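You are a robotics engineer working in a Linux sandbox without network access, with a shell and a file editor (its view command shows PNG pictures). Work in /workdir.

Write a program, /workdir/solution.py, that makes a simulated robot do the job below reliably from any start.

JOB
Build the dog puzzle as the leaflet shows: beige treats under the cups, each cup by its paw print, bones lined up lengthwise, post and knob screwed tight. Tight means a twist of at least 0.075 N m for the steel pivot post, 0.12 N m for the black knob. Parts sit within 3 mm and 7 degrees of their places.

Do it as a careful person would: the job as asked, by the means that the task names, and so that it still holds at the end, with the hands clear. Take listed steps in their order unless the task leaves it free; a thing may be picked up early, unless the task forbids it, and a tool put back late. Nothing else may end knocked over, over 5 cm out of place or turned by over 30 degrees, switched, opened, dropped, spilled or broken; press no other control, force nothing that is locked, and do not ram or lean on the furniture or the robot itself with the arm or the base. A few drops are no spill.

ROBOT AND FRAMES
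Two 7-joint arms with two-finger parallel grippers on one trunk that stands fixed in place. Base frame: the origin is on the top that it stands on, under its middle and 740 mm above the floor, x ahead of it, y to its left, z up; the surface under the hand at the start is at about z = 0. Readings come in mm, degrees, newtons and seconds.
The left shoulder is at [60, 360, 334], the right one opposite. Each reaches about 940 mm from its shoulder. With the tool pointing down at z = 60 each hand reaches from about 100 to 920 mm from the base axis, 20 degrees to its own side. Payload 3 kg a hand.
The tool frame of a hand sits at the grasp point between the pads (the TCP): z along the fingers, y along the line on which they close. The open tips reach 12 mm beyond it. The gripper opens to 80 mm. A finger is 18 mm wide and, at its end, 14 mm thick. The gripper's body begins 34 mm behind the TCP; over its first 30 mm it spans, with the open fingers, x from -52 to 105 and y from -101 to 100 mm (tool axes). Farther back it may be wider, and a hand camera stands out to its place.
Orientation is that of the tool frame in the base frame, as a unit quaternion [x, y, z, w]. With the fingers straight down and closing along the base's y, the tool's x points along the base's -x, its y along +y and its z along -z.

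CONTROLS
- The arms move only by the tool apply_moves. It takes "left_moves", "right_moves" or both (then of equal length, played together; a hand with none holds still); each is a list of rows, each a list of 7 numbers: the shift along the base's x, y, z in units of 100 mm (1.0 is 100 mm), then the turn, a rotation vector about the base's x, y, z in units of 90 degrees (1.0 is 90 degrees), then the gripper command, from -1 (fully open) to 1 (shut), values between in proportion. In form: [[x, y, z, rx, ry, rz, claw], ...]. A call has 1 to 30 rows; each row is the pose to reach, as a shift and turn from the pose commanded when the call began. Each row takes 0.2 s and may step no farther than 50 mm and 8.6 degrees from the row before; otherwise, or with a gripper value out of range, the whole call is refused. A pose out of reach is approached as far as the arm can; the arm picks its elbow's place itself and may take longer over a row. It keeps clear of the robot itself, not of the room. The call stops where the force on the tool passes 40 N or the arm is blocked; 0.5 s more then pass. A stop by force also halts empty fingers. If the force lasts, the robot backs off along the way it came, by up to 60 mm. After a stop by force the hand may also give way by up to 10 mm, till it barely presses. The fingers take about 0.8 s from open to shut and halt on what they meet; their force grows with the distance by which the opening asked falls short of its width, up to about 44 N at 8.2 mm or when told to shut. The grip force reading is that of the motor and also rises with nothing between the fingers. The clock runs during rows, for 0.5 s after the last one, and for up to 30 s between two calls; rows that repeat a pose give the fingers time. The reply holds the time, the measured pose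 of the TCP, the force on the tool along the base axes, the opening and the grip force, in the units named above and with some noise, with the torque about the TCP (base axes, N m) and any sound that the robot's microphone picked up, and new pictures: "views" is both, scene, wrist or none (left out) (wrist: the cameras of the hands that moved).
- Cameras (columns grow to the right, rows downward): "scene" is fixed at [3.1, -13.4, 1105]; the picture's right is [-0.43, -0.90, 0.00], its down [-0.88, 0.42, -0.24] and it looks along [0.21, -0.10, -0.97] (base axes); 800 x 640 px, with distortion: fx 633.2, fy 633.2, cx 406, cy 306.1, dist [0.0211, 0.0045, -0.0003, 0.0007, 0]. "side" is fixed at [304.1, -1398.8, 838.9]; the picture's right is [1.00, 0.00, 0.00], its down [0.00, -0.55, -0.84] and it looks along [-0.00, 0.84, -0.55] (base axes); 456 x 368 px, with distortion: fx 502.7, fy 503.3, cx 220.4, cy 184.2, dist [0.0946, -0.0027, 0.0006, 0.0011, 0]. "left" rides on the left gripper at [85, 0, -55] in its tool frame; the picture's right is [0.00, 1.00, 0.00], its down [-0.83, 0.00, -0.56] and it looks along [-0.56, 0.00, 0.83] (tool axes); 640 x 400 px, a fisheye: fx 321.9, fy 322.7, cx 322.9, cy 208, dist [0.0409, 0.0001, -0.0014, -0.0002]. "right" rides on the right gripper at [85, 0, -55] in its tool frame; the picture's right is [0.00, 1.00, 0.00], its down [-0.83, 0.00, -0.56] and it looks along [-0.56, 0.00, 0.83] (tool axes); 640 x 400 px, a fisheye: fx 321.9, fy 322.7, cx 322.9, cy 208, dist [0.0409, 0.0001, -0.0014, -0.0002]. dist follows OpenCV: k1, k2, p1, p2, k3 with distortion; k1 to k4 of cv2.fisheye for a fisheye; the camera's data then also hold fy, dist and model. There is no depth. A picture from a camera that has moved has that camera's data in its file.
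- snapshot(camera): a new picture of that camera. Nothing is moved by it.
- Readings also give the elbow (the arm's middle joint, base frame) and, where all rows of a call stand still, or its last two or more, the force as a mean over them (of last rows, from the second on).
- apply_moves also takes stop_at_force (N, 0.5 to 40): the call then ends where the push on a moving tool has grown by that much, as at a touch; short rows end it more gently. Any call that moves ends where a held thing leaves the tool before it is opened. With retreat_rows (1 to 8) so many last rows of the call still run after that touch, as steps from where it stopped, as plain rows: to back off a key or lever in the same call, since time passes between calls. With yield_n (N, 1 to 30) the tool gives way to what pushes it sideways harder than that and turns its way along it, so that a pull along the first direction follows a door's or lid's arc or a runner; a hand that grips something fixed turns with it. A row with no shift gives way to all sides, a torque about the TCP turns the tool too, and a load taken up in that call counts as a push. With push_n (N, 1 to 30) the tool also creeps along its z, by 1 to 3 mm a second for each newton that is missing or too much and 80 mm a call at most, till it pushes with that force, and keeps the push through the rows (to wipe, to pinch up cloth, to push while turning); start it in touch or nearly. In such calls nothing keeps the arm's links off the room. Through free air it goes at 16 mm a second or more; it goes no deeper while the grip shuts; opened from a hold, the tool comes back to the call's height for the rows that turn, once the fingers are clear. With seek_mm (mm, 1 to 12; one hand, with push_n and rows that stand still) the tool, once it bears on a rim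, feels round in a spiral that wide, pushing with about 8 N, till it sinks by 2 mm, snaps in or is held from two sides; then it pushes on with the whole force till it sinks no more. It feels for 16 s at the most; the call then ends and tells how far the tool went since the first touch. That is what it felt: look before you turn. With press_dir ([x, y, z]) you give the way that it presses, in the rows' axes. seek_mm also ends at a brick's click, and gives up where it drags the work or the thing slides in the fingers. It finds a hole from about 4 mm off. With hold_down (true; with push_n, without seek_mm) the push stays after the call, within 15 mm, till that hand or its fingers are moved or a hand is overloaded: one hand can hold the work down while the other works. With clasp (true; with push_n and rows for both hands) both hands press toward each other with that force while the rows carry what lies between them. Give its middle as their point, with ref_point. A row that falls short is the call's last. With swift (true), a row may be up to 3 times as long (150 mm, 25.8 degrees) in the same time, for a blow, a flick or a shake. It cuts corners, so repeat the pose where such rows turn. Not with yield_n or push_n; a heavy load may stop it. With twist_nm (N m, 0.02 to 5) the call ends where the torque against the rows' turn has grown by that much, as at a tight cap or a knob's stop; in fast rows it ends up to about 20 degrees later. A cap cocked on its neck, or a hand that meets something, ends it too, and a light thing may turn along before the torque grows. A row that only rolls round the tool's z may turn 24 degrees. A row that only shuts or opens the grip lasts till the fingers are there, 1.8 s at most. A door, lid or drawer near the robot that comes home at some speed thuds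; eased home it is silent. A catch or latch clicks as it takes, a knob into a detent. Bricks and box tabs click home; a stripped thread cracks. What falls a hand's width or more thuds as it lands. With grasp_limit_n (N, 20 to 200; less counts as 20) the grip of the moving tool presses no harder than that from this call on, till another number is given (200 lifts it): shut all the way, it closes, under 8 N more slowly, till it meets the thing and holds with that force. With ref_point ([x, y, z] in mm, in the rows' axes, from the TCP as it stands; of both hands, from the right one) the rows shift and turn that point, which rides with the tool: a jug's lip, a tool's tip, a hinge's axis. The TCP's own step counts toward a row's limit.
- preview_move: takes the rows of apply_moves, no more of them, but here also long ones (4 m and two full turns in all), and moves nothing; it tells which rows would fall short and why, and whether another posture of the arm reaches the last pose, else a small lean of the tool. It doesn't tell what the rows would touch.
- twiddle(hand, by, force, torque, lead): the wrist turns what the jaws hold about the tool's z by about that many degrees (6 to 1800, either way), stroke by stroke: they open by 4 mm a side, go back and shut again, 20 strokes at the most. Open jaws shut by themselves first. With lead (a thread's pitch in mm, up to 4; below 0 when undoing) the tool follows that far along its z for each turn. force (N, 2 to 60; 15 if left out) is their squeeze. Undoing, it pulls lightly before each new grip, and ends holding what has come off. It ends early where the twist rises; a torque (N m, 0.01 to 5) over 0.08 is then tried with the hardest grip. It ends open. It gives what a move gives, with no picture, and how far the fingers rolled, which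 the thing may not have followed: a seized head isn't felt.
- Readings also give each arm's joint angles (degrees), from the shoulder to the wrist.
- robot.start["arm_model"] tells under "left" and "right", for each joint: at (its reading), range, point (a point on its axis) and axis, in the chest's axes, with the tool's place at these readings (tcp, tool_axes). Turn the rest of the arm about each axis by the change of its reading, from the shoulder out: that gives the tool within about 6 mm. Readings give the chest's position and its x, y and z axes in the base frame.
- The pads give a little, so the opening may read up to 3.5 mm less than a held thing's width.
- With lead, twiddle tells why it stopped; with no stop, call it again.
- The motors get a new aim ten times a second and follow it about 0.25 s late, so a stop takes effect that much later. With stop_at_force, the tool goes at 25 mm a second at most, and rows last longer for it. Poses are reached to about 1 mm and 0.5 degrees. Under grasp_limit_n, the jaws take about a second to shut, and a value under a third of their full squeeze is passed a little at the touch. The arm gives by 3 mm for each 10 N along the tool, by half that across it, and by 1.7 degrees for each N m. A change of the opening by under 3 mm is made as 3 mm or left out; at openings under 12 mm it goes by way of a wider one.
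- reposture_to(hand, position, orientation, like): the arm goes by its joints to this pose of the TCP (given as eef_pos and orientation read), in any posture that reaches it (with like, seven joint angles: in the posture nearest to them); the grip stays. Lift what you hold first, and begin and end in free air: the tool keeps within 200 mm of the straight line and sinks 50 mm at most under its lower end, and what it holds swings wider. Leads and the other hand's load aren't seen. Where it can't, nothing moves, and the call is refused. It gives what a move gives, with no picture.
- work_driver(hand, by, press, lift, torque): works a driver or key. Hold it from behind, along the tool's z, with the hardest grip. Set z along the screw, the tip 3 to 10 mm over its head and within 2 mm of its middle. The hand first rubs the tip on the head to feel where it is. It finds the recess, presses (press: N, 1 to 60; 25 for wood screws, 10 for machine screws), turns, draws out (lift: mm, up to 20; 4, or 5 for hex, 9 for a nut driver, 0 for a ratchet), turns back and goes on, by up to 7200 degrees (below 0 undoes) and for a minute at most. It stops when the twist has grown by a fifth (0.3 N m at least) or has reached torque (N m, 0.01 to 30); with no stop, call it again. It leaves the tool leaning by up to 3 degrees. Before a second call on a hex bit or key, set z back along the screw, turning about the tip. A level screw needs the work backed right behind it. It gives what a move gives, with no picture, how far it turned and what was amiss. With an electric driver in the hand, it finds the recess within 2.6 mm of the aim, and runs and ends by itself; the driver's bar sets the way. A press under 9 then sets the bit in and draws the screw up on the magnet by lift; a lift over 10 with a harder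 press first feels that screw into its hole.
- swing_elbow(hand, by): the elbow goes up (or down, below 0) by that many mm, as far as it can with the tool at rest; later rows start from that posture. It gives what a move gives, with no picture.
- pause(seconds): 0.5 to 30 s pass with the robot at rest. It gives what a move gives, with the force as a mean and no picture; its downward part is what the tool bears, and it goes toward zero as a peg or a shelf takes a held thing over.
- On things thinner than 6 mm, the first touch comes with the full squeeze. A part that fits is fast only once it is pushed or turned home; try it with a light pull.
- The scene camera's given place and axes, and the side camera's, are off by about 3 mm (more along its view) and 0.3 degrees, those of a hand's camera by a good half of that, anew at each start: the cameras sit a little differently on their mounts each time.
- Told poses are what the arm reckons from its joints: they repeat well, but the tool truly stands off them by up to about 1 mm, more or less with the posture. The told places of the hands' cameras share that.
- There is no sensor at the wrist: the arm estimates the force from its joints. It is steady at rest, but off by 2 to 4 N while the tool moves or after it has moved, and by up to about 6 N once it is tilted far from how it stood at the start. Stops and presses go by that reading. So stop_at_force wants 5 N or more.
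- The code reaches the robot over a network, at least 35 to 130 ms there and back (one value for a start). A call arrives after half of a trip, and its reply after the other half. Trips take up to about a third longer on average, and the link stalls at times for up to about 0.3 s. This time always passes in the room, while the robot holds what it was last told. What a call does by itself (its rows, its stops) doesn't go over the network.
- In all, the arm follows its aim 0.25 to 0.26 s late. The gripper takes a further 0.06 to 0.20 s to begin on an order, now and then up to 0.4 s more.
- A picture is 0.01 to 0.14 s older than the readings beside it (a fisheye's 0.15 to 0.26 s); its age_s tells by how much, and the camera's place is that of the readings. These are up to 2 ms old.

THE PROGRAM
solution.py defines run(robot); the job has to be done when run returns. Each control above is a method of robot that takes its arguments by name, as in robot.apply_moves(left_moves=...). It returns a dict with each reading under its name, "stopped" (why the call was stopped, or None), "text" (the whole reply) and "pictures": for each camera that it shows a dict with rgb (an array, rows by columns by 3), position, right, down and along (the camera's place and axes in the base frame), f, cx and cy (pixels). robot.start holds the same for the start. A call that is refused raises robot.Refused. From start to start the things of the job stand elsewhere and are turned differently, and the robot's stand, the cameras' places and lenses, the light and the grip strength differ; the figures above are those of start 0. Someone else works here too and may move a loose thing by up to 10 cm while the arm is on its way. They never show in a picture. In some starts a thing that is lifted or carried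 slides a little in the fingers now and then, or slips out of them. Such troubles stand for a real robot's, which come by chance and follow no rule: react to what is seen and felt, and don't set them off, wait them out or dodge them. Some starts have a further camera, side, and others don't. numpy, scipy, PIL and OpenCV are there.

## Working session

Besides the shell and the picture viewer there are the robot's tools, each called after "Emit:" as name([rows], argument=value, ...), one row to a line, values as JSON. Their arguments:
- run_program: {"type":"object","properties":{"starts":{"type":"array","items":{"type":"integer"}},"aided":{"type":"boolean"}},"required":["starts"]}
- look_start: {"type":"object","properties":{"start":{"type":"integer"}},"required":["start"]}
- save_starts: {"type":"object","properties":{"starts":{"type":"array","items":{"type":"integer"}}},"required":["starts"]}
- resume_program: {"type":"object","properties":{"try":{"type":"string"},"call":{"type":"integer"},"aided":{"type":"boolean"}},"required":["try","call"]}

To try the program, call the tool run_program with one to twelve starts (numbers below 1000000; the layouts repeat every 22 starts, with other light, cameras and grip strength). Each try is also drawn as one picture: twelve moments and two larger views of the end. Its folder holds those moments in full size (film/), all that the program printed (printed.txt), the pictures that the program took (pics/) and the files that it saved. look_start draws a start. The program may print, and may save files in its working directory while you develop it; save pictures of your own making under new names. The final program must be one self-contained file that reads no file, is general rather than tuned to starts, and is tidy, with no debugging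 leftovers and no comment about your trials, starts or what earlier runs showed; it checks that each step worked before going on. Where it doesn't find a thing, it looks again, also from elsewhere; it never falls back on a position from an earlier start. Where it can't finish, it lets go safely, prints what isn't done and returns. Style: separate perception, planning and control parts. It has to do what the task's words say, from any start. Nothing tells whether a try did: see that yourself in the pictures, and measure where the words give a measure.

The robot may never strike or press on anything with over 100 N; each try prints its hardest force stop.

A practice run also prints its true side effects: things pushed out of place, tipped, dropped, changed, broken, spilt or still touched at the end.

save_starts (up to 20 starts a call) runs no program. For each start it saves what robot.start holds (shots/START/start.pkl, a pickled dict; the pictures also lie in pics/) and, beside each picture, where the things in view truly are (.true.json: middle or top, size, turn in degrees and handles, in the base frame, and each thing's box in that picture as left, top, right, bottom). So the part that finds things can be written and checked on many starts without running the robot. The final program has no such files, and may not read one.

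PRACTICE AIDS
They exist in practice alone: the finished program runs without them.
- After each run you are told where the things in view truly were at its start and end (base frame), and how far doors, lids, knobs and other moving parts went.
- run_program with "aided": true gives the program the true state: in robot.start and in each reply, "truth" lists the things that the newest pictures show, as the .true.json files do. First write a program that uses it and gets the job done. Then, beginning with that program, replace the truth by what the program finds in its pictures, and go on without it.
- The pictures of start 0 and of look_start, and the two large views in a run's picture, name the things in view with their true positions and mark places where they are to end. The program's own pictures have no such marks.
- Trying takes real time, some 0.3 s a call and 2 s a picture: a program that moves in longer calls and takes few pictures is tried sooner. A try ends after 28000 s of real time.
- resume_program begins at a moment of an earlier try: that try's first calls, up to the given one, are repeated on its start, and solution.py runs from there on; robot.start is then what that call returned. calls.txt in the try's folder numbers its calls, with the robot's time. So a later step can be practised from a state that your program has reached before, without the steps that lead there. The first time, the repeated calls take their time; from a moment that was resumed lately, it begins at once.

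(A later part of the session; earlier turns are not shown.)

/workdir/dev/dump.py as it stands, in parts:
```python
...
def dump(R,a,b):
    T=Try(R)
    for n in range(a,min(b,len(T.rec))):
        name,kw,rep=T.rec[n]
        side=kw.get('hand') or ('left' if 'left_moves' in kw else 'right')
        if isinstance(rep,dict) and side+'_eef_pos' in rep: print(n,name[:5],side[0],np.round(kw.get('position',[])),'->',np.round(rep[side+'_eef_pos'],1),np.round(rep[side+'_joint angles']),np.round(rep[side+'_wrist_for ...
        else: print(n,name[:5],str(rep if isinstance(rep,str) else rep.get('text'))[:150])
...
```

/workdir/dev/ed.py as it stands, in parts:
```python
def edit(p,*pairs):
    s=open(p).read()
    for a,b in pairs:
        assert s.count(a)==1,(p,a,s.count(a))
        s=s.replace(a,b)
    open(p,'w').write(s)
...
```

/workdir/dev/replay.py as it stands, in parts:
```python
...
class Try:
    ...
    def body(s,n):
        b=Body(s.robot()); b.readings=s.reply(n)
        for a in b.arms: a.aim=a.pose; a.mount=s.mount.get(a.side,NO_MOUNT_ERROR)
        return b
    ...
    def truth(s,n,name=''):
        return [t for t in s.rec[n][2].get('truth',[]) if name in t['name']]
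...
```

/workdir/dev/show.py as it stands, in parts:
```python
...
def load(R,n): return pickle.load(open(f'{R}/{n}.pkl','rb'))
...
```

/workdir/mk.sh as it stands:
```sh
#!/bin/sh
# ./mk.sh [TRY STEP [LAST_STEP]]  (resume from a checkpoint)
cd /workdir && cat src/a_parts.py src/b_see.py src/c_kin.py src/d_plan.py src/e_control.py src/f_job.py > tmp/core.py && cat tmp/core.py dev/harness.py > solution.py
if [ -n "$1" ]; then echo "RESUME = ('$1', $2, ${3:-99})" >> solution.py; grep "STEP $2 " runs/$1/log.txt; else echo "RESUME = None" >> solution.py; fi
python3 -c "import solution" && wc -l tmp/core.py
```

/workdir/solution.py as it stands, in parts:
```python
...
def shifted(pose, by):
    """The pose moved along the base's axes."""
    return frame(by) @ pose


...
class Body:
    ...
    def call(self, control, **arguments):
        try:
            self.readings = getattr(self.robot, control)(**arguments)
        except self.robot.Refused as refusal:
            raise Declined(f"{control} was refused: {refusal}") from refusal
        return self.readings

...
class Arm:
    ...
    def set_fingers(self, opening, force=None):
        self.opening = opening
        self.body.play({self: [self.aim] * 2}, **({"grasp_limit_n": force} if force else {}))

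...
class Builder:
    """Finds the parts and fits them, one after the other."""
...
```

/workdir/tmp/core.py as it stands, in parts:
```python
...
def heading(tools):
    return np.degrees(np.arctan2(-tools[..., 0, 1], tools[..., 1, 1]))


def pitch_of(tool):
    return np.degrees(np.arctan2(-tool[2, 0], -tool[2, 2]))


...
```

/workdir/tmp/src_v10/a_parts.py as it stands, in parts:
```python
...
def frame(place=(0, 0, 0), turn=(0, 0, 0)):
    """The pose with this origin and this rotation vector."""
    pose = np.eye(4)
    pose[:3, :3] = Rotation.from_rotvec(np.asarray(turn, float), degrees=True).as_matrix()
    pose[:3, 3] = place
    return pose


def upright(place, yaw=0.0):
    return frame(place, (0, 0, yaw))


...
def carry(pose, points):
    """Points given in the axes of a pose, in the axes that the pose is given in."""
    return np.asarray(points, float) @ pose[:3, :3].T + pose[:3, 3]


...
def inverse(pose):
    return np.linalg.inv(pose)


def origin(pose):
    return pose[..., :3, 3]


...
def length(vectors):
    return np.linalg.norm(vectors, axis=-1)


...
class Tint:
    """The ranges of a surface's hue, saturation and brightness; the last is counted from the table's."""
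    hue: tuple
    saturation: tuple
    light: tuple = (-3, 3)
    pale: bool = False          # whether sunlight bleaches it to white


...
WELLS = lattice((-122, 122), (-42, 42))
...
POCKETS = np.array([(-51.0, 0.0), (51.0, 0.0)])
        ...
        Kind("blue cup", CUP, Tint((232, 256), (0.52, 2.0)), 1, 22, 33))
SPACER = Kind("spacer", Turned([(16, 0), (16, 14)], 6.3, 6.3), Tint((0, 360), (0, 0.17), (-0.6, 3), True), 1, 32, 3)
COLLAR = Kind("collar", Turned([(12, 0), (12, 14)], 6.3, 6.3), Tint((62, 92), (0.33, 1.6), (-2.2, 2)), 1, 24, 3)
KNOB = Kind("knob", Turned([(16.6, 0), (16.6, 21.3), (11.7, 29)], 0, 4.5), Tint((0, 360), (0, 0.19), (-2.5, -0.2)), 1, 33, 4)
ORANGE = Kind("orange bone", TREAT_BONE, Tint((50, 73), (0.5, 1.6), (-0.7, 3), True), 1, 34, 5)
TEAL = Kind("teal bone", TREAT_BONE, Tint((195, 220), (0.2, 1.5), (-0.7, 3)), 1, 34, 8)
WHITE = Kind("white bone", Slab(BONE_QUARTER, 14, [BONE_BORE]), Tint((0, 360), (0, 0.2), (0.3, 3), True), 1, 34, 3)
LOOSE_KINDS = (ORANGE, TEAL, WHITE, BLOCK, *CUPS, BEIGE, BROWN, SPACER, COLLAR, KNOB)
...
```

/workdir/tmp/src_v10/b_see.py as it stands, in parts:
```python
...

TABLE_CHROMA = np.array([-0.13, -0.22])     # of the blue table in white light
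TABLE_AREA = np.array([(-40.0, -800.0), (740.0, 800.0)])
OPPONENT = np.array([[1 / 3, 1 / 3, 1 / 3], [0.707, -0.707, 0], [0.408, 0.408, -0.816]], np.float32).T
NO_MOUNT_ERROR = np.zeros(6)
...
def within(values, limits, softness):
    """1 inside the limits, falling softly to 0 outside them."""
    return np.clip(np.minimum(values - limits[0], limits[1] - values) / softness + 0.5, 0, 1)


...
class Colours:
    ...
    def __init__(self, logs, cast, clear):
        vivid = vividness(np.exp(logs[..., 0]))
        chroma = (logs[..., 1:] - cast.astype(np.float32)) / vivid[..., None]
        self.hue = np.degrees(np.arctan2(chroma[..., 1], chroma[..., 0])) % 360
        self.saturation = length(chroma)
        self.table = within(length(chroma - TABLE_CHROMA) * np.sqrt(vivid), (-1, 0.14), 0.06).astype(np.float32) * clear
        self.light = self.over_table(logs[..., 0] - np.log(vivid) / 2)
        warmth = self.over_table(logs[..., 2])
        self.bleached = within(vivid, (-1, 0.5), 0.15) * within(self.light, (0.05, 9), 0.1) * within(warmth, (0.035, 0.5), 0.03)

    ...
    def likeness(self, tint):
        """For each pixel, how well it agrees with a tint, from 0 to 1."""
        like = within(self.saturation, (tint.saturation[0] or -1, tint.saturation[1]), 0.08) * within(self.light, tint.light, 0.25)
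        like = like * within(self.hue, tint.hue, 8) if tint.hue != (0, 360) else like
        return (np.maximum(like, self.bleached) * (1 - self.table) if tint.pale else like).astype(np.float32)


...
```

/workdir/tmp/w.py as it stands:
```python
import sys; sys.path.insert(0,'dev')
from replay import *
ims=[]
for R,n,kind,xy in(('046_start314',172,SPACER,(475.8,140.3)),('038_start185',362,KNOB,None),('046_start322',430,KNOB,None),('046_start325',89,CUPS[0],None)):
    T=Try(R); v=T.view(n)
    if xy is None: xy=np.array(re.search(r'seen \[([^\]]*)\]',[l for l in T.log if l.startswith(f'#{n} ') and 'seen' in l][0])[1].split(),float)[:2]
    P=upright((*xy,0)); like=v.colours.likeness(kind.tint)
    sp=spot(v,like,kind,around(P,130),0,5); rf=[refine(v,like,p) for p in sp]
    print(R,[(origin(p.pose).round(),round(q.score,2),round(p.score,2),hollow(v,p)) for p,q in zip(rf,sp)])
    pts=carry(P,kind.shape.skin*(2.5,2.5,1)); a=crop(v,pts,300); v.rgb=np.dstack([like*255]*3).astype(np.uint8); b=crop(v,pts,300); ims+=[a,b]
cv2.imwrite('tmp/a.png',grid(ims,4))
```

View /workdir/tmp/a.png

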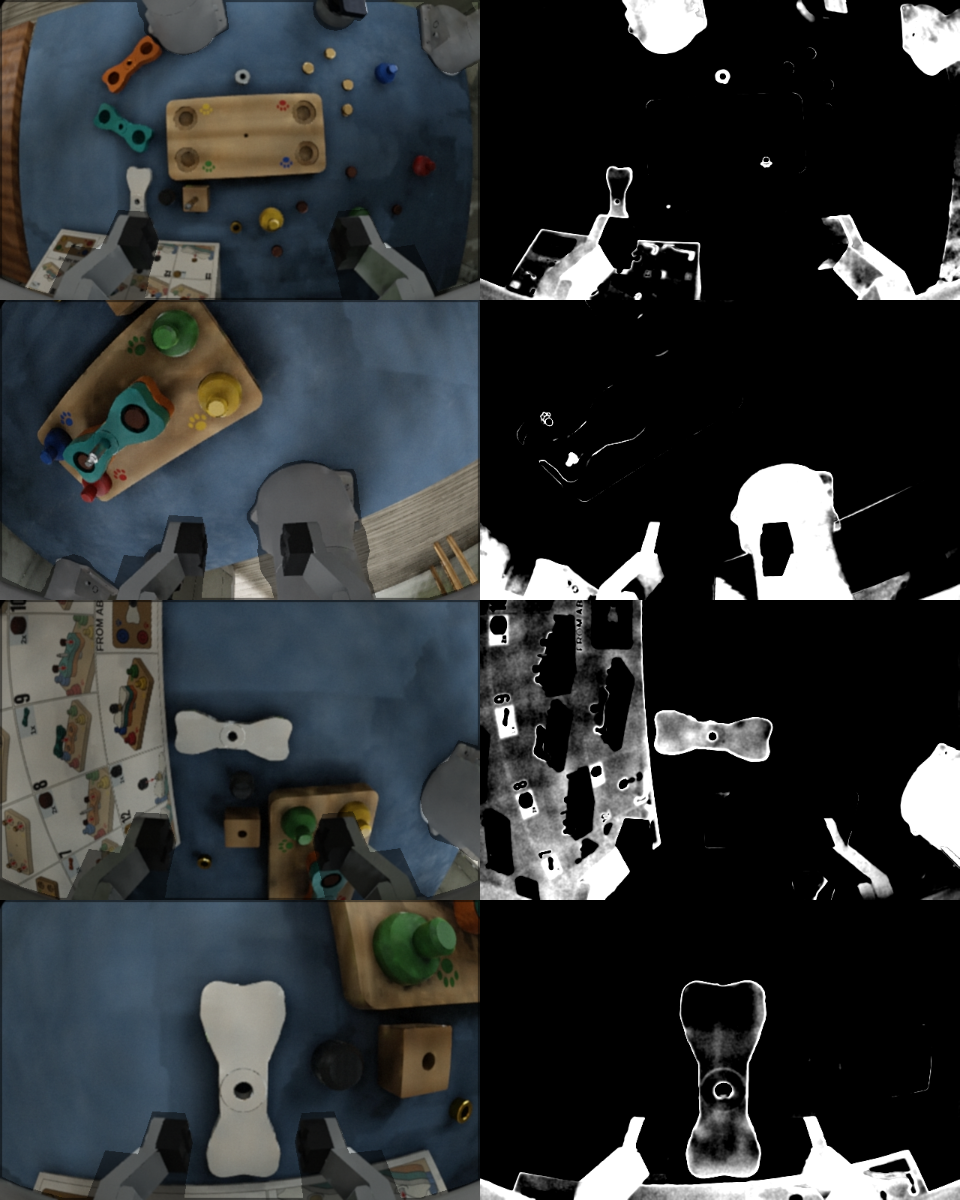

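```bash
cd /workdir && sed -i "s#cv2.imwrite('tmp/a.png',grid(ims,4))#grid(ims,4,'tmp/a.png')#" tmp/w.py && python3 tmp/w.py >/dev/null
```

```text
(no output)
```

View /workdir/tmp/a.png

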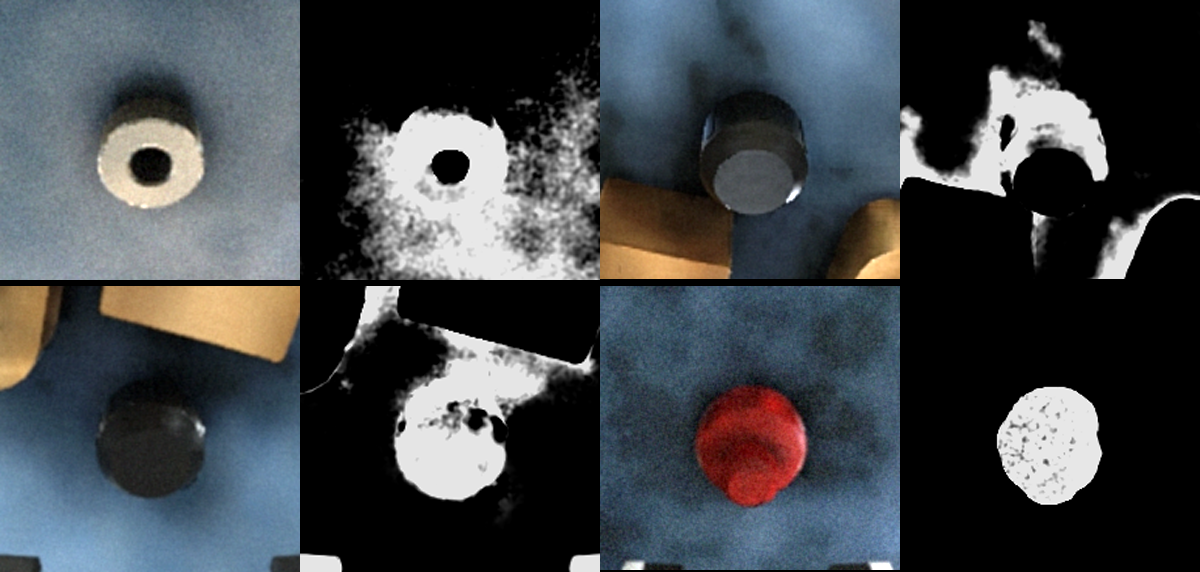

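```bash
cd /workdir && python3 - <<'E'
import sys; sys.path.insert(0,'dev')
from ed import edit
edit('src/b_see.py',
 ("TABLE_CHROMA = np.array([-0.13, -0.22])     # of the blue table in white light\n",
  "TABLE_CHROMA = np.array([-0.13, -0.22])     # of the blue table in white light\nGREY_CHROMA = np.array([0.05, 0.06])        # of the white, grey and black parts\n"),
 ("        self.saturation = length(chroma)\n","        self.saturation, self.off_grey = length(chroma), length(chroma - GREY_CHROMA)\n"),
 ("""        like = within(self.saturation, (tint.saturation[0] or -1, tint.saturation[1]), 0.08) * within(self.light, tint.light, 0.25)
        like = like * within(self.hue, tint.hue, 8) if tint.hue != (0, 360) else like
""","""        like = within(self.saturation if tint.hue else self.off_grey, tint.saturation, 0.08) * within(self.light, tint.light, 0.25)
        like = like * within(self.hue, tint.hue, 8) if tint.hue else like
"""))
edit('src/a_parts.py',
 ("    hue: tuple\n","    hue: tuple                  # None for a shade of grey\n"),
 ("Tint((0, 360), (0, 0.17), (-0.6, 3), True)","Tint(None, (-1, 0.18), (-0.6, 3), True)"),
 ("Tint((0, 360), (0, 0.19), (-2.5, -0.2))","Tint(None, (-1, 0.2), (-2.5, 0.25))"),
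 ("Tint((0, 360), (0, 0.2), (0.3, 3), True)","Tint(None, (-1, 0.25), (0.3, 3), True)"),
 ("Tint((50, 73), (0.5, 1.6), (-0.7, 3), True)","Tint((50, 78), (0.5, 1.6), (-0.7, 3), True)"))
E
./mk.sh && time python3 dev/t_see.py new4 >/dev/null; python3 dev/t_see.py new3 new4 | grep "==\|white\|spacer\|knob\|orange\|collar\|brown"; python3 tmp/w.py | cut -c1-150
```

```text
2114 tmp/core.py
== new3
brown treat   far 319/322 0.50 near 265/265 0.61                                          FP 1 0.27
collar        far  68/ 73 0.56 near  34/ 35 0.68 sunfar   9/  9 0.53 sunnear   5/  5 0.71 FP 0 0.00
knob          far  57/ 67 0.62 near  27/ 27 0.64                                          FP 4 0.32
orange bone   far  24/ 24 0.77 near  13/ 13 0.79 sunfar   6/  7 0.67                      FP 0 0.00
spacer        far  68/ 68 0.73 near  29/ 30 0.78 sunfar   1/  2 0.75                      FP 0 0.00
white bone    far  42/ 43 0.74 near  15/ 15 0.80                                          FP 3 0.36
== new4
brown treat   far 319/322 0.50 near 265/265 0.61                                          FP 1 0.27
collar        far  68/ 73 0.56 near  34/ 35 0.68 sunfar   9/  9 0.53 sunnear   5/  5 0.71 FP 0 0.00
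knob          far  56/ 67 0.61 near  28/ 28 0.66                                          FP 5 0.39
orange bone   far  24/ 24 0.77 near  13/ 13 0.79 sunfar   6/  7 0.68                      FP 0 0.00
spacer        far  68/ 68 0.71 near  29/ 30 0.78 sunfar   1/  2 0.71                      FP 1 0.28
white bone    far  42/ 43 0.76 near  15/ 15 0.81                                          FP 3 0.28
046_start314 [(array([469., -18.,   0.]), np.float32(0.64), np.float64(0.05), np.False_), (array([476., 140.,   0.]), np.float32(0.57), np.float64(0.3
038_start185 [(array([425.,  19.,   0.]), np.float32(0.55), np.float64(0.34), np.False_), (array([383., 125.,   0.]), np.float32(0.37), np.float64(0.0
046_start322 [(array([ 452., -391.,    0.]), np.float32(0.77), np.float64(0.55), np.False_), (array([ 450., -383.,    0.]), np.float32(0.4), np.float6
046_start325 [(array([338., 264.,   0.]), np.float32(0.82), np.float64(0.46), np.False_)]
real	3m13.672s
user	5m54.305s
sys	0m8.092s
```

```bash
cd /workdir && grep -n "^#36[0-9] " runs/038_start185/log.txt | cut -c1-120 | head -4; python3 - <<'E'
import pickle,numpy as np
a,b=[pickle.load(open(f'tmp/see_{t}.pkl','rb')) for t in('new3','new4')]
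for t,rows in(('old',a),('new',b)):
    print(t,[(r[0][4:],r[1],r[4],round(r[5],2)) for r in rows if r[3] in('FP knob','FP spacer')])
    print(t,'miss',[(r[0][9:],r[1],r[2][0]) for r in rows if r[3]=='knob' and r[5]==0])
    print(t,'err',np.nanpercentile([r[6] for r in rows if r[3]=='knob'],[50,90,100]))
E
```

```text
200:#360 t784 base board [0.1 0.2 0.0] 0.01 0.97 0.39
201:#360 t784 rest collar [1.7 0.1 -2.8] 0.00 0.79 1.00
202:#360 t784 STEP 18 knob
203:#360 t784 plan knob [425.9 19.5 0.0] right 9.34 105.00 Grip(width=33, pitch=0, offset=0.0, side=0.0, skew=0.0, tip=0
old [('start206', 3, (np.float64(353.0), np.float64(-223.0)), np.float64(0.27)), ('start239', 3, (np.float64(771.0), np.float64(-411.0)), np.float64(0.31)), ('start195', 3, (np.float64(766.0), np.float64(-406.0)), np.float64(0.32)), ('start213', 3, (np.float64(763.0), np.float64(-257.0)), np.float64(0.25))]
old miss [('205', 2, 'l'), ('214', 2, 'l'), ('236', 2, 'l'), ('195', 2, 'l'), ('196', 2, 'l'), ('196', 3, 'r'), ('196', 3, 'l'), ('196', 139, 'r'), ('183', 3, 'l'), ('190', 2, 'l')]
old err [1.46768338 3.1543851  7.75693241]
new [('start202', 3, (np.float64(641.0), np.float64(-825.0)), np.float64(0.28)), ('start205', 2, (np.float64(-69.0), np.float64(-784.0)), np.float64(0.28)), ('start214', 2, (np.float64(458.0), np.float64(-440.0)), np.float64(0.28)), ('start196', 2, (np.float64(772.0), np.float64(791.0)), np.float64(0.27)), ('start180', 2, (np.float64(57.0), np.float64(-471.0)), np.float64(0.39)), ('start180', 3, (np.float64(637.0), np.float64(-826.0)), np.float64(0.28))]
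new miss [('205', 2, 'l'), ('205', 3, 'l'), ('214', 2, 'l'), ('236', 2, 'l'), ('196', 2, 'l'), ('196', 3, 'l'), ('196', 139, 'r'), ('177', 2, 'l'), ('183', 2, 'l'), ('183', 3, 'l'), ('190', 2, 'l')]
new err [1.45899987 2.87255579 6.00419045]
```

```bash
cd /workdir && sed -i 's/(-2.5, 0.25))/(-2.5, 0.1))/' src/a_parts.py && ./mk.sh && cat > dev/off.py <<'E'
"""True offsets of treats and cups from their seats, in the seat's and in the tool's axes."""
import sys; sys.path.insert(0,'dev')
from replay import *
rows=[]
for R in sys.argv[1:]:
  for d in sorted(glob.glob(f'/workdir/runs/{R}*')):
    T=Try(os.path.basename(d)); step=None
    for l in T.log:
        m=re.search(r'STEP (\d+) (.*)',l)
        if m: step,name=int(m[1]),m[2]
        m=re.search(r'#(\d+) t\d+ lower (\w+)',l)
        if m: low=int(m[1]); touched=m[2]
        m=re.search(r'#(\d+) t\d+ rest (.*?) \[([^\]]*)\]',l)
        if m and ('treat' in name or 'cup' in name):
            n=int(m[1]); side=[c for c in T.rec[n][2]['pictures']][0]
            base=T.truth(n,'board' if step<8 else 'orange' if step<13 else 'teal')
            if not base: continue
            B=upright(base[0]['centre'],base[0]['yaw']); spot_=WELLS[step%4] if step<8 else None
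            rep=T.rec[low][2]; tool=frame(rep[side+'_eef_pos'],Rotation.from_quat(rep[side+'_orientation']).as_rotvec(degrees=True))
            c=[t for t in T.truth(n,name.split()[0]) if length(np.array(t['centre'][:2])-origin(tool)[:2])<15]
            if not c: continue
            c=max(c,key=lambda t:t['centre'][2]); loc=carry(inverse(B),c['centre'])[:2]
            S=WELLS if step<8 else POCKETS; s=S[length(S-loc).argmin()]; off=loc-s
            w=B[:3,:3]@np.r_[off,0]; tl=(upright((0,0,0),-heading(tool))[:3,:3]@w)[:2]
            tcp=(upright((0,0,0),-heading(tool))[:3,:3]@(np.array(c['centre'])-origin(tool)))[:2]
            rows.append((os.path.basename(d),step,name.split()[0] if 'treat' in name else 'cup',side,pitch_of(tool),*(off*np.where(s<0,-1,1)),*tl,*tcp,n))
pickle.dump(rows,open('tmp/off.pkl','wb'))
for k in('beige','cup','brown'):
    X=np.array([r[4:11] for r in rows if r[2]==k])
    print(k,len(X),'seat',X[:,1:3].mean(0),X[:,1:3].std(0),'tool',X[:,3:5].mean(0),X[:,3:5].std(0),'from tcp',X[:,5:7].mean(0),X[:,5:7].std(0),'dist',np.percentile(length(X[:,1:3]),[50,90,97,100]))
    for lo,hi in((-60,-12),(-12,-3),(-3,3),(3,60)):
        Y=X[(X[:,0]>lo)&(X[:,0]<=hi)]
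        if len(Y): print('   pitch',lo,hi,len(Y),'tool',Y[:,3:5].mean(0),Y[:,3:5].std(0))
for r in sorted(rows,key=lambda r:-length(np.array(r[5:7])))[:10]: print(r[:4],np.array(r[4:]))
E
python3 dev/off.py 044 045 046
```

```text
2114 tmp/core.py
beige 120 seat [0.17 0.14] [0.66 0.95] tool [0.03 0.01] [0.9  0.75] from tcp [0.19 0.1 ] [1.28 0.49] dist [1.   1.79 2.09 2.32]
   pitch -60 -12 26 tool [ 0.34 -0.04] [0.76 0.69]
   pitch -12 -3 10 tool [-0.3   0.01] [0.88 0.5 ]
   pitch -3 3 53 tool [ 0.07 -0.02] [0.99 0.88]
   pitch 3 60 31 tool [-0.18  0.12] [0.77 0.62]
cup 120 seat [0.16 0.06] [0.54 0.86] tool [-0.14 -0.09] [0.73 0.71] from tcp [-0.04  0.04] [0.76 0.5 ] dist [0.93 1.53 1.85 2.16]
   pitch -60 -12 16 tool [ 0.17 -0.06] [0.64 0.45]
   pitch -12 -3 23 tool [ 0.06 -0.04] [0.79 0.66]
   pitch -3 3 62 tool [-0.27 -0.05] [0.73 0.77]
   pitch 3 60 19 tool [-0.24 -0.31] [0.55 0.72]
brown 116 seat [-0.12  0.06] [0.82 0.77] tool [-0.14 -0.07] [0.86 0.73] from tcp [ 0.14 -0.02] [0.89 0.57] dist [0.99 1.69 2.25 2.7 ]
   pitch -60 -12 16 tool [ 0.4  -0.06] [0.7 0.7]
   pitch -12 -3 5 tool [ 0.15 -0.27] [1.16 0.63]
   pitch -3 3 88 tool [-0.24 -0.05] [0.84 0.72]
   pitch 3 60 7 tool [-0.29 -0.27] [0.55 0.91]
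('046_start316', 15, 'brown', 'left') [  0.64  -1.05   2.49  -1.64  -2.15  -1.05  -1.86 296.  ]
('046_start321', 14, 'brown', 'right') [ -7.62   1.19  -2.27   2.45  -0.75   1.85  -0.17 270.  ]
('045_start214', 14, 'brown', 'left') [  0.62   2.45   0.39   2.32   0.88   1.57   1.68 292.  ]
('044_start182', 1, 'beige', 'left') [-0.2  -1.73  1.55  0.12  2.32  0.67  0.96 52.  ]
('046_start323', 1, 'beige', 'right') [ 0.47 -0.47  2.27 -2.2  -0.74 -0.92 -0.61 50.  ]
('044_start183', 11, 'brown', 'right') [  8.31   1.59  -1.6    0.04  -2.26  -0.53  -1.58 225.  ]
('044_start220', 0, 'beige', 'left') [ 0.23 -1.22  1.9   0.66 -2.15  1.6   0.46 37.  ]
('046_start318', 12, 'brown', 'right') [  1.     2.     1.     1.23   1.87   2.     0.34 239.  ]
('046_start314', 15, 'brown', 'left') [  0.23  -2.17  -0.53  -2.14  -0.61  -1.9   -0.04 329.  ]
('046_start316', 4, 'cup', 'right') [ 16.01   1.45   1.6   -0.47  -2.11  -1.3   -0.09 103.  ]
```

```bash
cd /workdir && python3 - <<'E'
import glob,re,os,collections
import numpy as np
full=0; seen=set()
for d in sorted(glob.glob('runs/0*/log.txt')):
    L=open(d).read().split('\n'); name=None; out=[]
    if int(d[5:8])<20: continue
    nsteps=sum('STEP' in l for l in L)
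    for l in L:
        m=re.search(r' plan (.*?) \[',l)
        if m: name=m[1]
        if 'SLIP' in l: out.append(('OUT',name,l.split()[3][:3],re.search(r'\[[^\]]*\]',l)[0].split()[-1][:-1]))
        if 'no longer between' in l: out.append(('GONE',name))
        m=re.search(r'held \[([^\]]*)\]',l)
        if m and abs(float(m[1].split()[2]))>6: out.append(('slid',name,m[1].split()[2]))
    full+=nsteps
    if out: print(d[5:-8],nsteps,*[':'.join(o) for o in out],sep=' | ')
print(full/19)
E
```

```text
029_start12 | 19 | slid:yellow cup:-7.1 | slid:white bone:-6.5
030_start116 | 19 | OUT:knob:app:91.6
030_start117 | 19 | OUT:knob:app:45.8 | OUT:knob:app:46.5
030_start124 | 19 | slid:orange bone:-18.2
030_start128 | 19 | OUT:green cup:rep:129.1
031_start131 | 11 | OUT:blue cup:app:120.3
031_start136 | 19 | slid:yellow cup:-8.5
031_start138 | 19 | slid:orange bone:-7.7 | slid:teal bone:-6.3 | OUT:knob:rep:90.9
031_start143 | 11 | OUT:green cup:rep:119.7 | OUT:green cup:rep:122.9
031_start153 | 19 | slid:orange bone:7.2 | slid:white bone:-6.6
033_start131 | 1 | OUT:orange bone:app:57.5
034_start138 | 1 | OUT:knob:rep:90.8
038_start187 | 19 | slid:yellow cup:-6.8 | OUT:orange bone:app:49.9
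038_start190 | 19 | slid:beige treat:-6.7 | OUT:orange bone:app:52.8
038_start197 | 11 | OUT:red cup:app:121.2 | slid:red cup:-8.8 | OUT:green cup:app:120.5
043_start197 | 17 | slid:blue cup:-6.9 | OUT:white bone:rep:142.5
044_start196 | 19 | OUT:blue cup:app:119.6
045_start276 | 19 | OUT:yellow cup:rep:122.4 | OUT:orange bone:app:55.3
046_start310 | 19 | OUT:spacer:app:52.5
046_start314 | 19 | OUT:teal bone:rep:105.2
046_start318 | 19 | OUT:orange bone:app:92.2
046_start323 | 19 | slid:post:-27.6
76.26315789473684
```

```bash
cd /workdir && python3 - <<'E'
import glob,re,os,collections,pickle
import numpy as np
S=collections.defaultdict(list)
for d in sorted(glob.glob('runs/0*/log.txt')):
    if int(d[5:8])<32: continue
    for l in open(d):
        m=re.search(r'#(\d+) t\d+ rest (.*?) \[([^\]]*)\] (\S+) (\S+) (\S+)',l)
        if m:
            o=np.array(m[3].split(),float); k=m[2] if 'cup' not in m[2] else 'cup'
            S[k].append((float(m[5]),np.hypot(*o[:2]),o[2],float(m[4]),d[5:-8],m[1]))
        if 'made out' in l: print(d,l.strip())
for k,v in S.items():
    X=np.array([r[:4] for r in v]); print(f'{k:12}',len(v),'support',np.percentile(X[:,0],[0,2,10,50]).round(2),'off',np.percentile(X[:,1],[50,98,100]).round(1),'dz',np.percentile(X[:,2],[0,50,100]).round(1),'yaw',abs(X[:,3]).max(),[r[4:] for r in v if r[0]<.36 or r[1]>4][:6])
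snd=collections.Counter()
for d in sorted(glob.glob('runs/04[4-6]*/rec.pkl')):
    for n,kw,r in pickle.load(open(d,'rb')):
        if isinstance(r,dict):
            for k in r:
                if 'sound' in k or 'heard' in k: snd[n,k,re.sub(r'[\d.]+','#',str(r[k]))[:70]]+=1
print(snd.most_common(12))
E
```

```text
knob         42 support [0.65 0.71 0.77 0.83] off [0.7 2.  2.2] dz [-0.1  1.2  3.2] yaw 0.0 []
beige treat  173 support [0.47 0.54 0.59 0.76] off [1.3 2.7 3. ] dz [-1.2  1.8  3.7] yaw 0.0 []
cup          176 support [0.59 0.63 0.66 0.72] off [0.5 1.1 1.2] dz [-2.  -0.5  1.1] yaw 0.0 []
post         43 support [0.58 0.58 0.62 0.73] off [1.6 2.2 2.2] dz [-3.5 -2.2 -0.9] yaw 0.0 []
spacer       43 support [0.55 0.55 0.59 0.66] off [0.5 1.  1. ] dz [-3.3 -0.8  0.2] yaw 0.0 []
orange bone  42 support [0.62 0.65 0.7  0.76] off [0.5 1.1 1.2] dz [-1.3 -0.8  0. ] yaw 1.92 []
brown treat  168 support [0.38 0.41 0.54 0.72] off [1.5 3.3 3.6] dz [-1.4  1.9  4.1] yaw 0.0 []
teal bone    42 support [0.68 0.7  0.73 0.8 ] off [0.5 1.  1. ] dz [-1.4 -0.8  0.1] yaw 2.74 []
white bone   41 support [0.61 0.67 0.69 0.72] off [0.7 1.2 1.3] dz [-1.5 -0.7  0.9] yaw 1.63 []
collar       41 support [0.59 0.65 0.71 0.8 ] off [1.5 2.2 2.3] dz [-3.6 -2.5 -0.7] yaw 0.0 []
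[]
```

```bash
cd /workdir && python3 - <<'E'
import glob,re,collections,pickle
snd=collections.Counter()
for d in sorted(glob.glob('runs/04[4-6]*/rec.pkl')):
    for n,kw,r in pickle.load(open(d,'rb')):
        if isinstance(r,dict):
            for l in r.get('text','').split('\n'):
                if re.search('thud|crack|click|sound|heard',l): snd[n,re.sub(r'[\d.]+','#',l)[:150]]+=1
            if n=='twiddle' and 'rose' in r['text']: last=r
print(snd.most_common(12)); print(last['text'][:900]); print([k for k in last])
E
```

```text
[]
time_s: 962.4
left_eef_pos: [284.0, -189.5, 133.7]
left_orientation: [0.904, -0.428, 0.005, 0.001]
left_wrist_force: [-0.2, 0.9, 0.9]
left_mean force: [-0.04, 0.88, 0.8]
left_torque: [-0.07, -0.16, -0.1]
left_gripper_width: 51.0
left_finger_force: 0.0
left_joint angles: [19.7, 35.8, 50.3, 116.1, -39.4, 45.9, -137.1]
left_elbow: [253.1, 224.0, 558.8]
right_eef_pos: [400.0, -329.9, 599.6]
right_orientation: [0.0, 1.0, -0.002, 0.001]
right_wrist_force: [0.4, 1.5, 2.0]
right_mean force: [0.46, 1.63, 2.11]
right_torque: [-0.31, 0.0, -0.02]
right_gripper_width: 44.0
right_finger_force: 0.2
right_joint angles: [5.2, -33.2, 0.0, 110.8, -0.2, 102.3, 5.2]
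right_elbow: [-44.1, -369.0, 643.9]
chest position: [0.1, -0.1, 334.2]
chest axes: [[1.0, 0.0, 0.0], [0.0, 1.0, 0.0], [0.0, 0.0, 1.0]]
fingers rolled: 672.0
strokes: 6
stopped: the twist at the wrist rose to the torque asked for
['stopped', 'text', 'time_s', 'left_eef_pos', 'left_orientation', 'left_wrist_force', 'left_mean force', 'left_torque', 'left_gripper_width', 'left_finger_force', 'left_joint angles', 'left_elbow', 'right_eef_pos', 'right_orientation', 'right_wrist_force', 'right_mean force', 'right_torque', 'right_gripper_width', 'right_finger_force', 'right_joint angles', 'right_elbow', 'chest position', 'chest axes', 'fingers rolled', 'strokes', 'truth', 'pictures']
```

```bash
cd /workdir && grep -n "twiddle\|STEP 18\|STEP 8 " runs/046_start326/log.txt | cut -c1-110; cat > dev/scen_tight.py <<'E'

# --- experiment: what twist does it take to undo the part that was just screwed down? ---
_screw = Builder.screw
def _probe(self, arm, seat):
    arm = _screw(self, arm, seat)
    def state(tag):
        r = self.body.call("pause", seconds=0.7)
        out.append(f"{tag}: heading {heading(arm.pose):.2f} tz {r[arm.side + '_torque'][2]:.3f}")
    def yaw():
        r = self.body.call("snapshot", camera=arm.side)
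        return [(t['name'][:5], t['yaw']) for t in r.get('truth', []) if t['name'].split()[-1] in ('knob', 'post', 'board')]
    out = []
    state("open"); out.append(str(yaw()))
    arm.set_fingers(0, 200); state("shut")
    for k in range(14):
        goal = upright(origin(arm.aim), 0.6 if k < 8 else 2) @ shifted(arm.aim, -origin(arm.aim))
        self.body.call("apply_moves", **{arm.side + "_moves": arm.rows([goal, goal])}); arm.aim = goal
        state(f"undo{k}")
    out.append(str(yaw()))
    print("\n".join(out))
    return arm
Builder.screw = _probe
E
./mk.sh 046_start326 18 && cat dev/scen_tight.py >> solution.py
```

```text
83:#148 t285 STEP 8 post
92:#169 t370 twiddle False 720.00 None [276.9 80.6 103.7] 101.45 [60.8 14.6 2.7 139.6 -0.3 25.2 -37.8]
93:#170 t404 twiddle True 354.00 the twist at the wrist rose to the torque asked for [276.8 80.9 101.4] 89.84 
189:#323 t672 STEP 18 knob
197:#338 t745 twiddle False 720.00 None [277.2 80.7 140.4] 11.71 [47.6 9.8 15.7 139.1 -5.6 31.8 56.2]
198:#339 t796 twiddle False 720.00 None [277.2 81.3 137.9] 11.36 [42.2 10.5 20.8 139.1 -6.0 31.3 56.5]
199:#340 t857 twiddle True 677.00 the twist at the wrist rose to the torque asked for [277.4 80.8 135.9] 71.86
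#323 t672 STEP 18 knob
2114 tmp/core.py
```

Emit:
resume_program(try="046_start326", call=323, aided=true)

```text
start 326: the program ran to its end; ended at 892 s after 50 calls; force stops 0; side effects: puzzle knob is still touched; picture: runs/047_start326/film.png
truly, at the start (base frame, mm): puzzle board middle [277.0, 81.0, 15.0], turned -78.0 degrees; beige dog treat middle [121.0, 185.0, 8.0], turned 136.0 degrees; red hiding cup middle [379.0, 491.0, 26.0], turned -176.0 degrees; beige dog treat middle [200.0, 409.0, 8.0], turned 171.0 degrees; blue hiding cup middle [252.0, 494.0, 26.0], turned -157.0 degrees; beige dog treat middle [290.0, 333.0, 8.0], turned -123.0 degrees; yellow hiding cup middle [513.0, 252.0, 26.0], turned -83.0 degrees; beige dog treat middle [352.0, 302.0, 8.0], turned -102.0 degrees; green hiding cup middle [547.0, 463.0, 26.0], turned 83.0 degrees; orange treat bone middle [178.0, -170.0, 11.0], turned -25.0 degrees; brown dog treat middle [401.0, 291.0, 8.0], turned 164.0 degrees; brown dog treat middle [242.0, 362.0, 8.0], turned -78.0 degrees; teal treat bone middle [344.0, -198.0, 11.0], turned -87.0 degrees; brown dog treat middle [406.0, 420.0, 8.0], turned -30.0 degrees; brown dog treat middle [311.0, 385.0, 8.0], turned -96.0 degrees; white cover bone middle [424.0, -190.0, 8.0], turned -94.0 degrees
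truly, at the end (base frame, mm): puzzle board middle [277.0, 80.0, 15.0], turned -78.0 degrees; red hiding cup middle [210.0, 191.0, 49.0], turned 166.0 degrees; beige dog treat middle [344.0, -29.0, 22.0], turned -154.0 degrees; blue hiding cup middle [293.0, 209.0, 49.0], turned -176.0 degrees; beige dog treat middle [294.0, 209.0, 22.0], turned -96.0 degrees; yellow hiding cup middle [260.0, -48.0, 49.0], turned -87.0 degrees; beige dog treat middle [211.0, 192.0, 22.0], turned -59.0 degrees; green hiding cup middle [343.0, -31.0, 49.0], turned 80.0 degrees; orange treat bone middle [278.0, 81.0, 56.0], turned -78.0 degrees; brown dog treat middle [267.0, 130.0, 56.0], turned 129.0 degrees; brown dog treat middle [288.0, 31.0, 78.0], turned -94.0 degrees; teal treat bone middle [278.0, 81.0, 77.0], turned -78.0 degrees; brown dog treat middle [267.0, 130.0, 77.0], turned -165.0 degrees; brown dog treat middle [288.0, 32.0, 57.0], turned -7.0 degrees; white cover bone middle [277.0, 80.0, 95.0], turned -78.0 degrees; grey spacer middle [277.0, 81.0, 38.0], turned 91.0 degrees
open: heading 71.28 tz 0.140
[('puzzl', -78.0)]
shut: heading 71.28 tz 0.110
undo0: heading 71.61 tz 0.060
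undo1: heading 72.43 tz 0.030
undo2: heading 73.07 tz 0.020
undo3: heading 73.42 tz 0.030
undo4: heading 74.31 tz 0.010
undo5: heading 74.56 tz 0.030
undo6: heading 75.45 tz 0.080
undo7: heading 75.78 tz -0.030
undo8: heading 77.91 tz 0.060
undo9: heading 80.09 tz 0.010
undo10: heading 82.29 tz 0.060
undo11: heading 83.92 tz -0.020
undo12: heading 86.11 tz 0.010
undo13: heading 88.05 tz 0.000
[('puzzl', -78.0)]
CRASH n.py", line 1927, in let_go
    arm.set_fingers(arm.width + 11)
                    ^^^^^^^^^
  File "solution.py", line 1510, in width
    return self.reading("gripper_width")
           ~~~~~~~~~~~~^^^^^^^^^^^^^^^^^
  File "solution.py", line 1498, in reading
    return self.body.readings[f"{self.side}_{name}"]
           ~~~~~~~~~~~~~~~~~~^^^^^^^^^^^^^^^^^^^^^^^
KeyError: 'right_gripper_width'
```

```bash
cd /workdir && cat > dev/scen_tight.py <<'E'

# --- experiment: what twist does it take to turn the part that was just screwed down? ---
_screw = Builder.screw
def _probe(self, arm, seat):
    arm = _screw(self, arm, seat)
    def tz():
        return np.mean([self.body.call("pause", seconds=0.5)[arm.side + '_torque'][2] for _ in range(8)])
    def sweep(tag, steps):
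        h0, out = heading(arm.pose), [f"{tz():.3f}"]
        for step in steps:
            goal = upright(origin(arm.aim), step) @ shifted(arm.aim, -origin(arm.aim))
            self.body.call("apply_moves", **{arm.side + "_moves": arm.rows([goal, goal])}); arm.aim = goal
            out.append(f"{heading(arm.pose) - h0:.1f}:{tz():.3f}")
        print(tag, *out)
    sweep("open", [1, 1, 2, -1, -1, -2])
    arm.set_fingers(0, 200)
    sweep("shut, undoing", [1, 1, 1, 1, 2, 2, 4, 4, 8, 8, 8, 8])
    sweep("shut, doing up", [-4, -8, -8, -8, -8, -4, -4, -2, -2, -2, -2, -2, -2])
    return arm
Builder.screw = _probe
E
./mk.sh 046_start326 18 && cat dev/scen_tight.py >> solution.py
```

```text
#323 t672 STEP 18 knob
2114 tmp/core.py
```

Emit:
resume_program(try="046_start326", call=323)

```text
start 326: the program ran to its end; ended at 1180 s after 327 calls; force stops 0; side effects: none; picture: runs/048_start326/film.png
truly, at the start (base frame, mm): puzzle board middle [277.0, 81.0, 15.0], turned -78.0 degrees; beige dog treat middle [121.0, 185.0, 8.0], turned 136.0 degrees; red hiding cup middle [379.0, 491.0, 26.0], turned -176.0 degrees; beige dog treat middle [200.0, 409.0, 8.0], turned 171.0 degrees; blue hiding cup middle [252.0, 494.0, 26.0], turned -157.0 degrees; beige dog treat middle [290.0, 333.0, 8.0], turned -123.0 degrees; yellow hiding cup middle [513.0, 252.0, 26.0], turned -83.0 degrees; beige dog treat middle [352.0, 302.0, 8.0], turned -102.0 degrees; green hiding cup middle [547.0, 463.0, 26.0], turned 83.0 degrees; orange treat bone middle [178.0, -170.0, 11.0], turned -25.0 degrees; brown dog treat middle [401.0, 291.0, 8.0], turned 164.0 degrees; brown dog treat middle [242.0, 362.0, 8.0], turned -78.0 degrees; teal treat bone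 middle [344.0, -198.0, 11.0], turned -87.0 degrees; brown dog treat middle [406.0, 420.0, 8.0], turned -30.0 degrees; brown dog treat middle [311.0, 385.0, 8.0], turned -96.0 degrees; white cover bone middle [424.0, -190.0, 8.0], turned -94.0 degrees
truly, at the end (base frame, mm): puzzle board middle [277.0, 81.0, 15.0], turned -78.0 degrees; red hiding cup middle [211.0, 192.0, 49.0], turned 166.0 degrees; blue hiding cup middle [293.0, 209.0, 49.0], turned -176.0 degrees; yellow hiding cup middle [261.0, -48.0, 49.0], turned -87.0 degrees; green hiding cup middle [343.0, -31.0, 49.0], turned 80.0 degrees; orange treat bone middle [278.0, 81.0, 56.0], turned -78.0 degrees; teal treat bone middle [278.0, 81.0, 77.0], turned -78.0 degrees; white cover bone middle [277.0, 80.0, 95.0], turned -78.0 degrees; grey spacer middle [277.0, 81.0, 38.0], turned 91.0 degrees; brass collar middle [277.0, 80.0, 110.0], turned -28.0 degrees; steel pivot post middle [277.0, 81.0, 73.0], turned -122.0 degrees; black knob middle [277.0, 81.0, 133.0], turned -106.0 degrees
open 0.030 1.0:0.024 1.8:0.044 3.7:-0.016 2.9:-0.043 2.0:-0.034 0.1:-0.091
shut, undoing -0.131 0.7:-0.146 1.6:-0.133 2.6:-0.099 3.5:-0.081 5.5:0.005 7.6:0.050 11.5:0.056 15.5:-0.003 23.7:-0.124 31.9:0.007 39.6:-0.066 47.6:0.000
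shut, doing up -0.005 -3.7:-0.040 -11.8:-0.007 -19.8:-0.054 -27.7:0.007 -35.6:-0.006 -39.5:0.073 -43.5:-0.014 -45.5:0.024 -47.3:-0.040 -49.4:-0.014 -51.1:0.128 -53.4:0.083 -55.3:0.045
```

```bash
cd /workdir && python3 - <<'E'
import pickle
rec=pickle.load(open('runs/047_start326/rec.pkl','rb'))
for n,kw,r in rec:
    if n=='snapshot': print(len(r['truth']),[t['name'] for t in r['truth']][-6:], [k for k in r])
E
cat > dev/scen_tight.py <<'E'

# --- experiment: what twist does it take to turn the part that was just screwed down? ---
_screw = Builder.screw
def _probe(self, arm, seat):
    arm = _screw(self, arm, seat)
    for by, torque in PROBES:
        h = heading(arm.pose)
        r = self.body.call("twiddle", hand=arm.side, by=by, force=FORCE, torque=torque, lead=1.25 * np.sign(by))
        print(by, torque, 'rolled', r["fingers rolled"], r["strokes"], str(r["stopped"])[:70], f'{heading(arm.pose) - h:.1f}', r.get('sound'))
        if by < 0: arm.aim = arm.pose; arm.set_fingers(seat.kind.grip_width + 8)
    arm.aim, arm.opening = arm.pose, arm.width
    return arm
Builder.screw = _probe
E
./mk.sh 046_start326 18 && cat dev/scen_tight.py >> solution.py && echo "FORCE=20; PROBES=[(30,.2),(30,.2),(30,.2),(30,.2),(30,.25),(30,.3),(30,.35),(30,.4)]" >> solution.py
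```

```text
16 ['brown dog treat', 'brown dog treat', 'teal treat bone', 'brown dog treat', 'brown dog treat', 'white cover bone'] ['stopped', 'text', 'taken', 'truth', 'pictures']
16 ['brown dog treat', 'brown dog treat', 'teal treat bone', 'brown dog treat', 'brown dog treat', 'white cover bone'] ['stopped', 'text', 'taken', 'truth', 'pictures']
#323 t672 STEP 18 knob
2114 tmp/core.py
```

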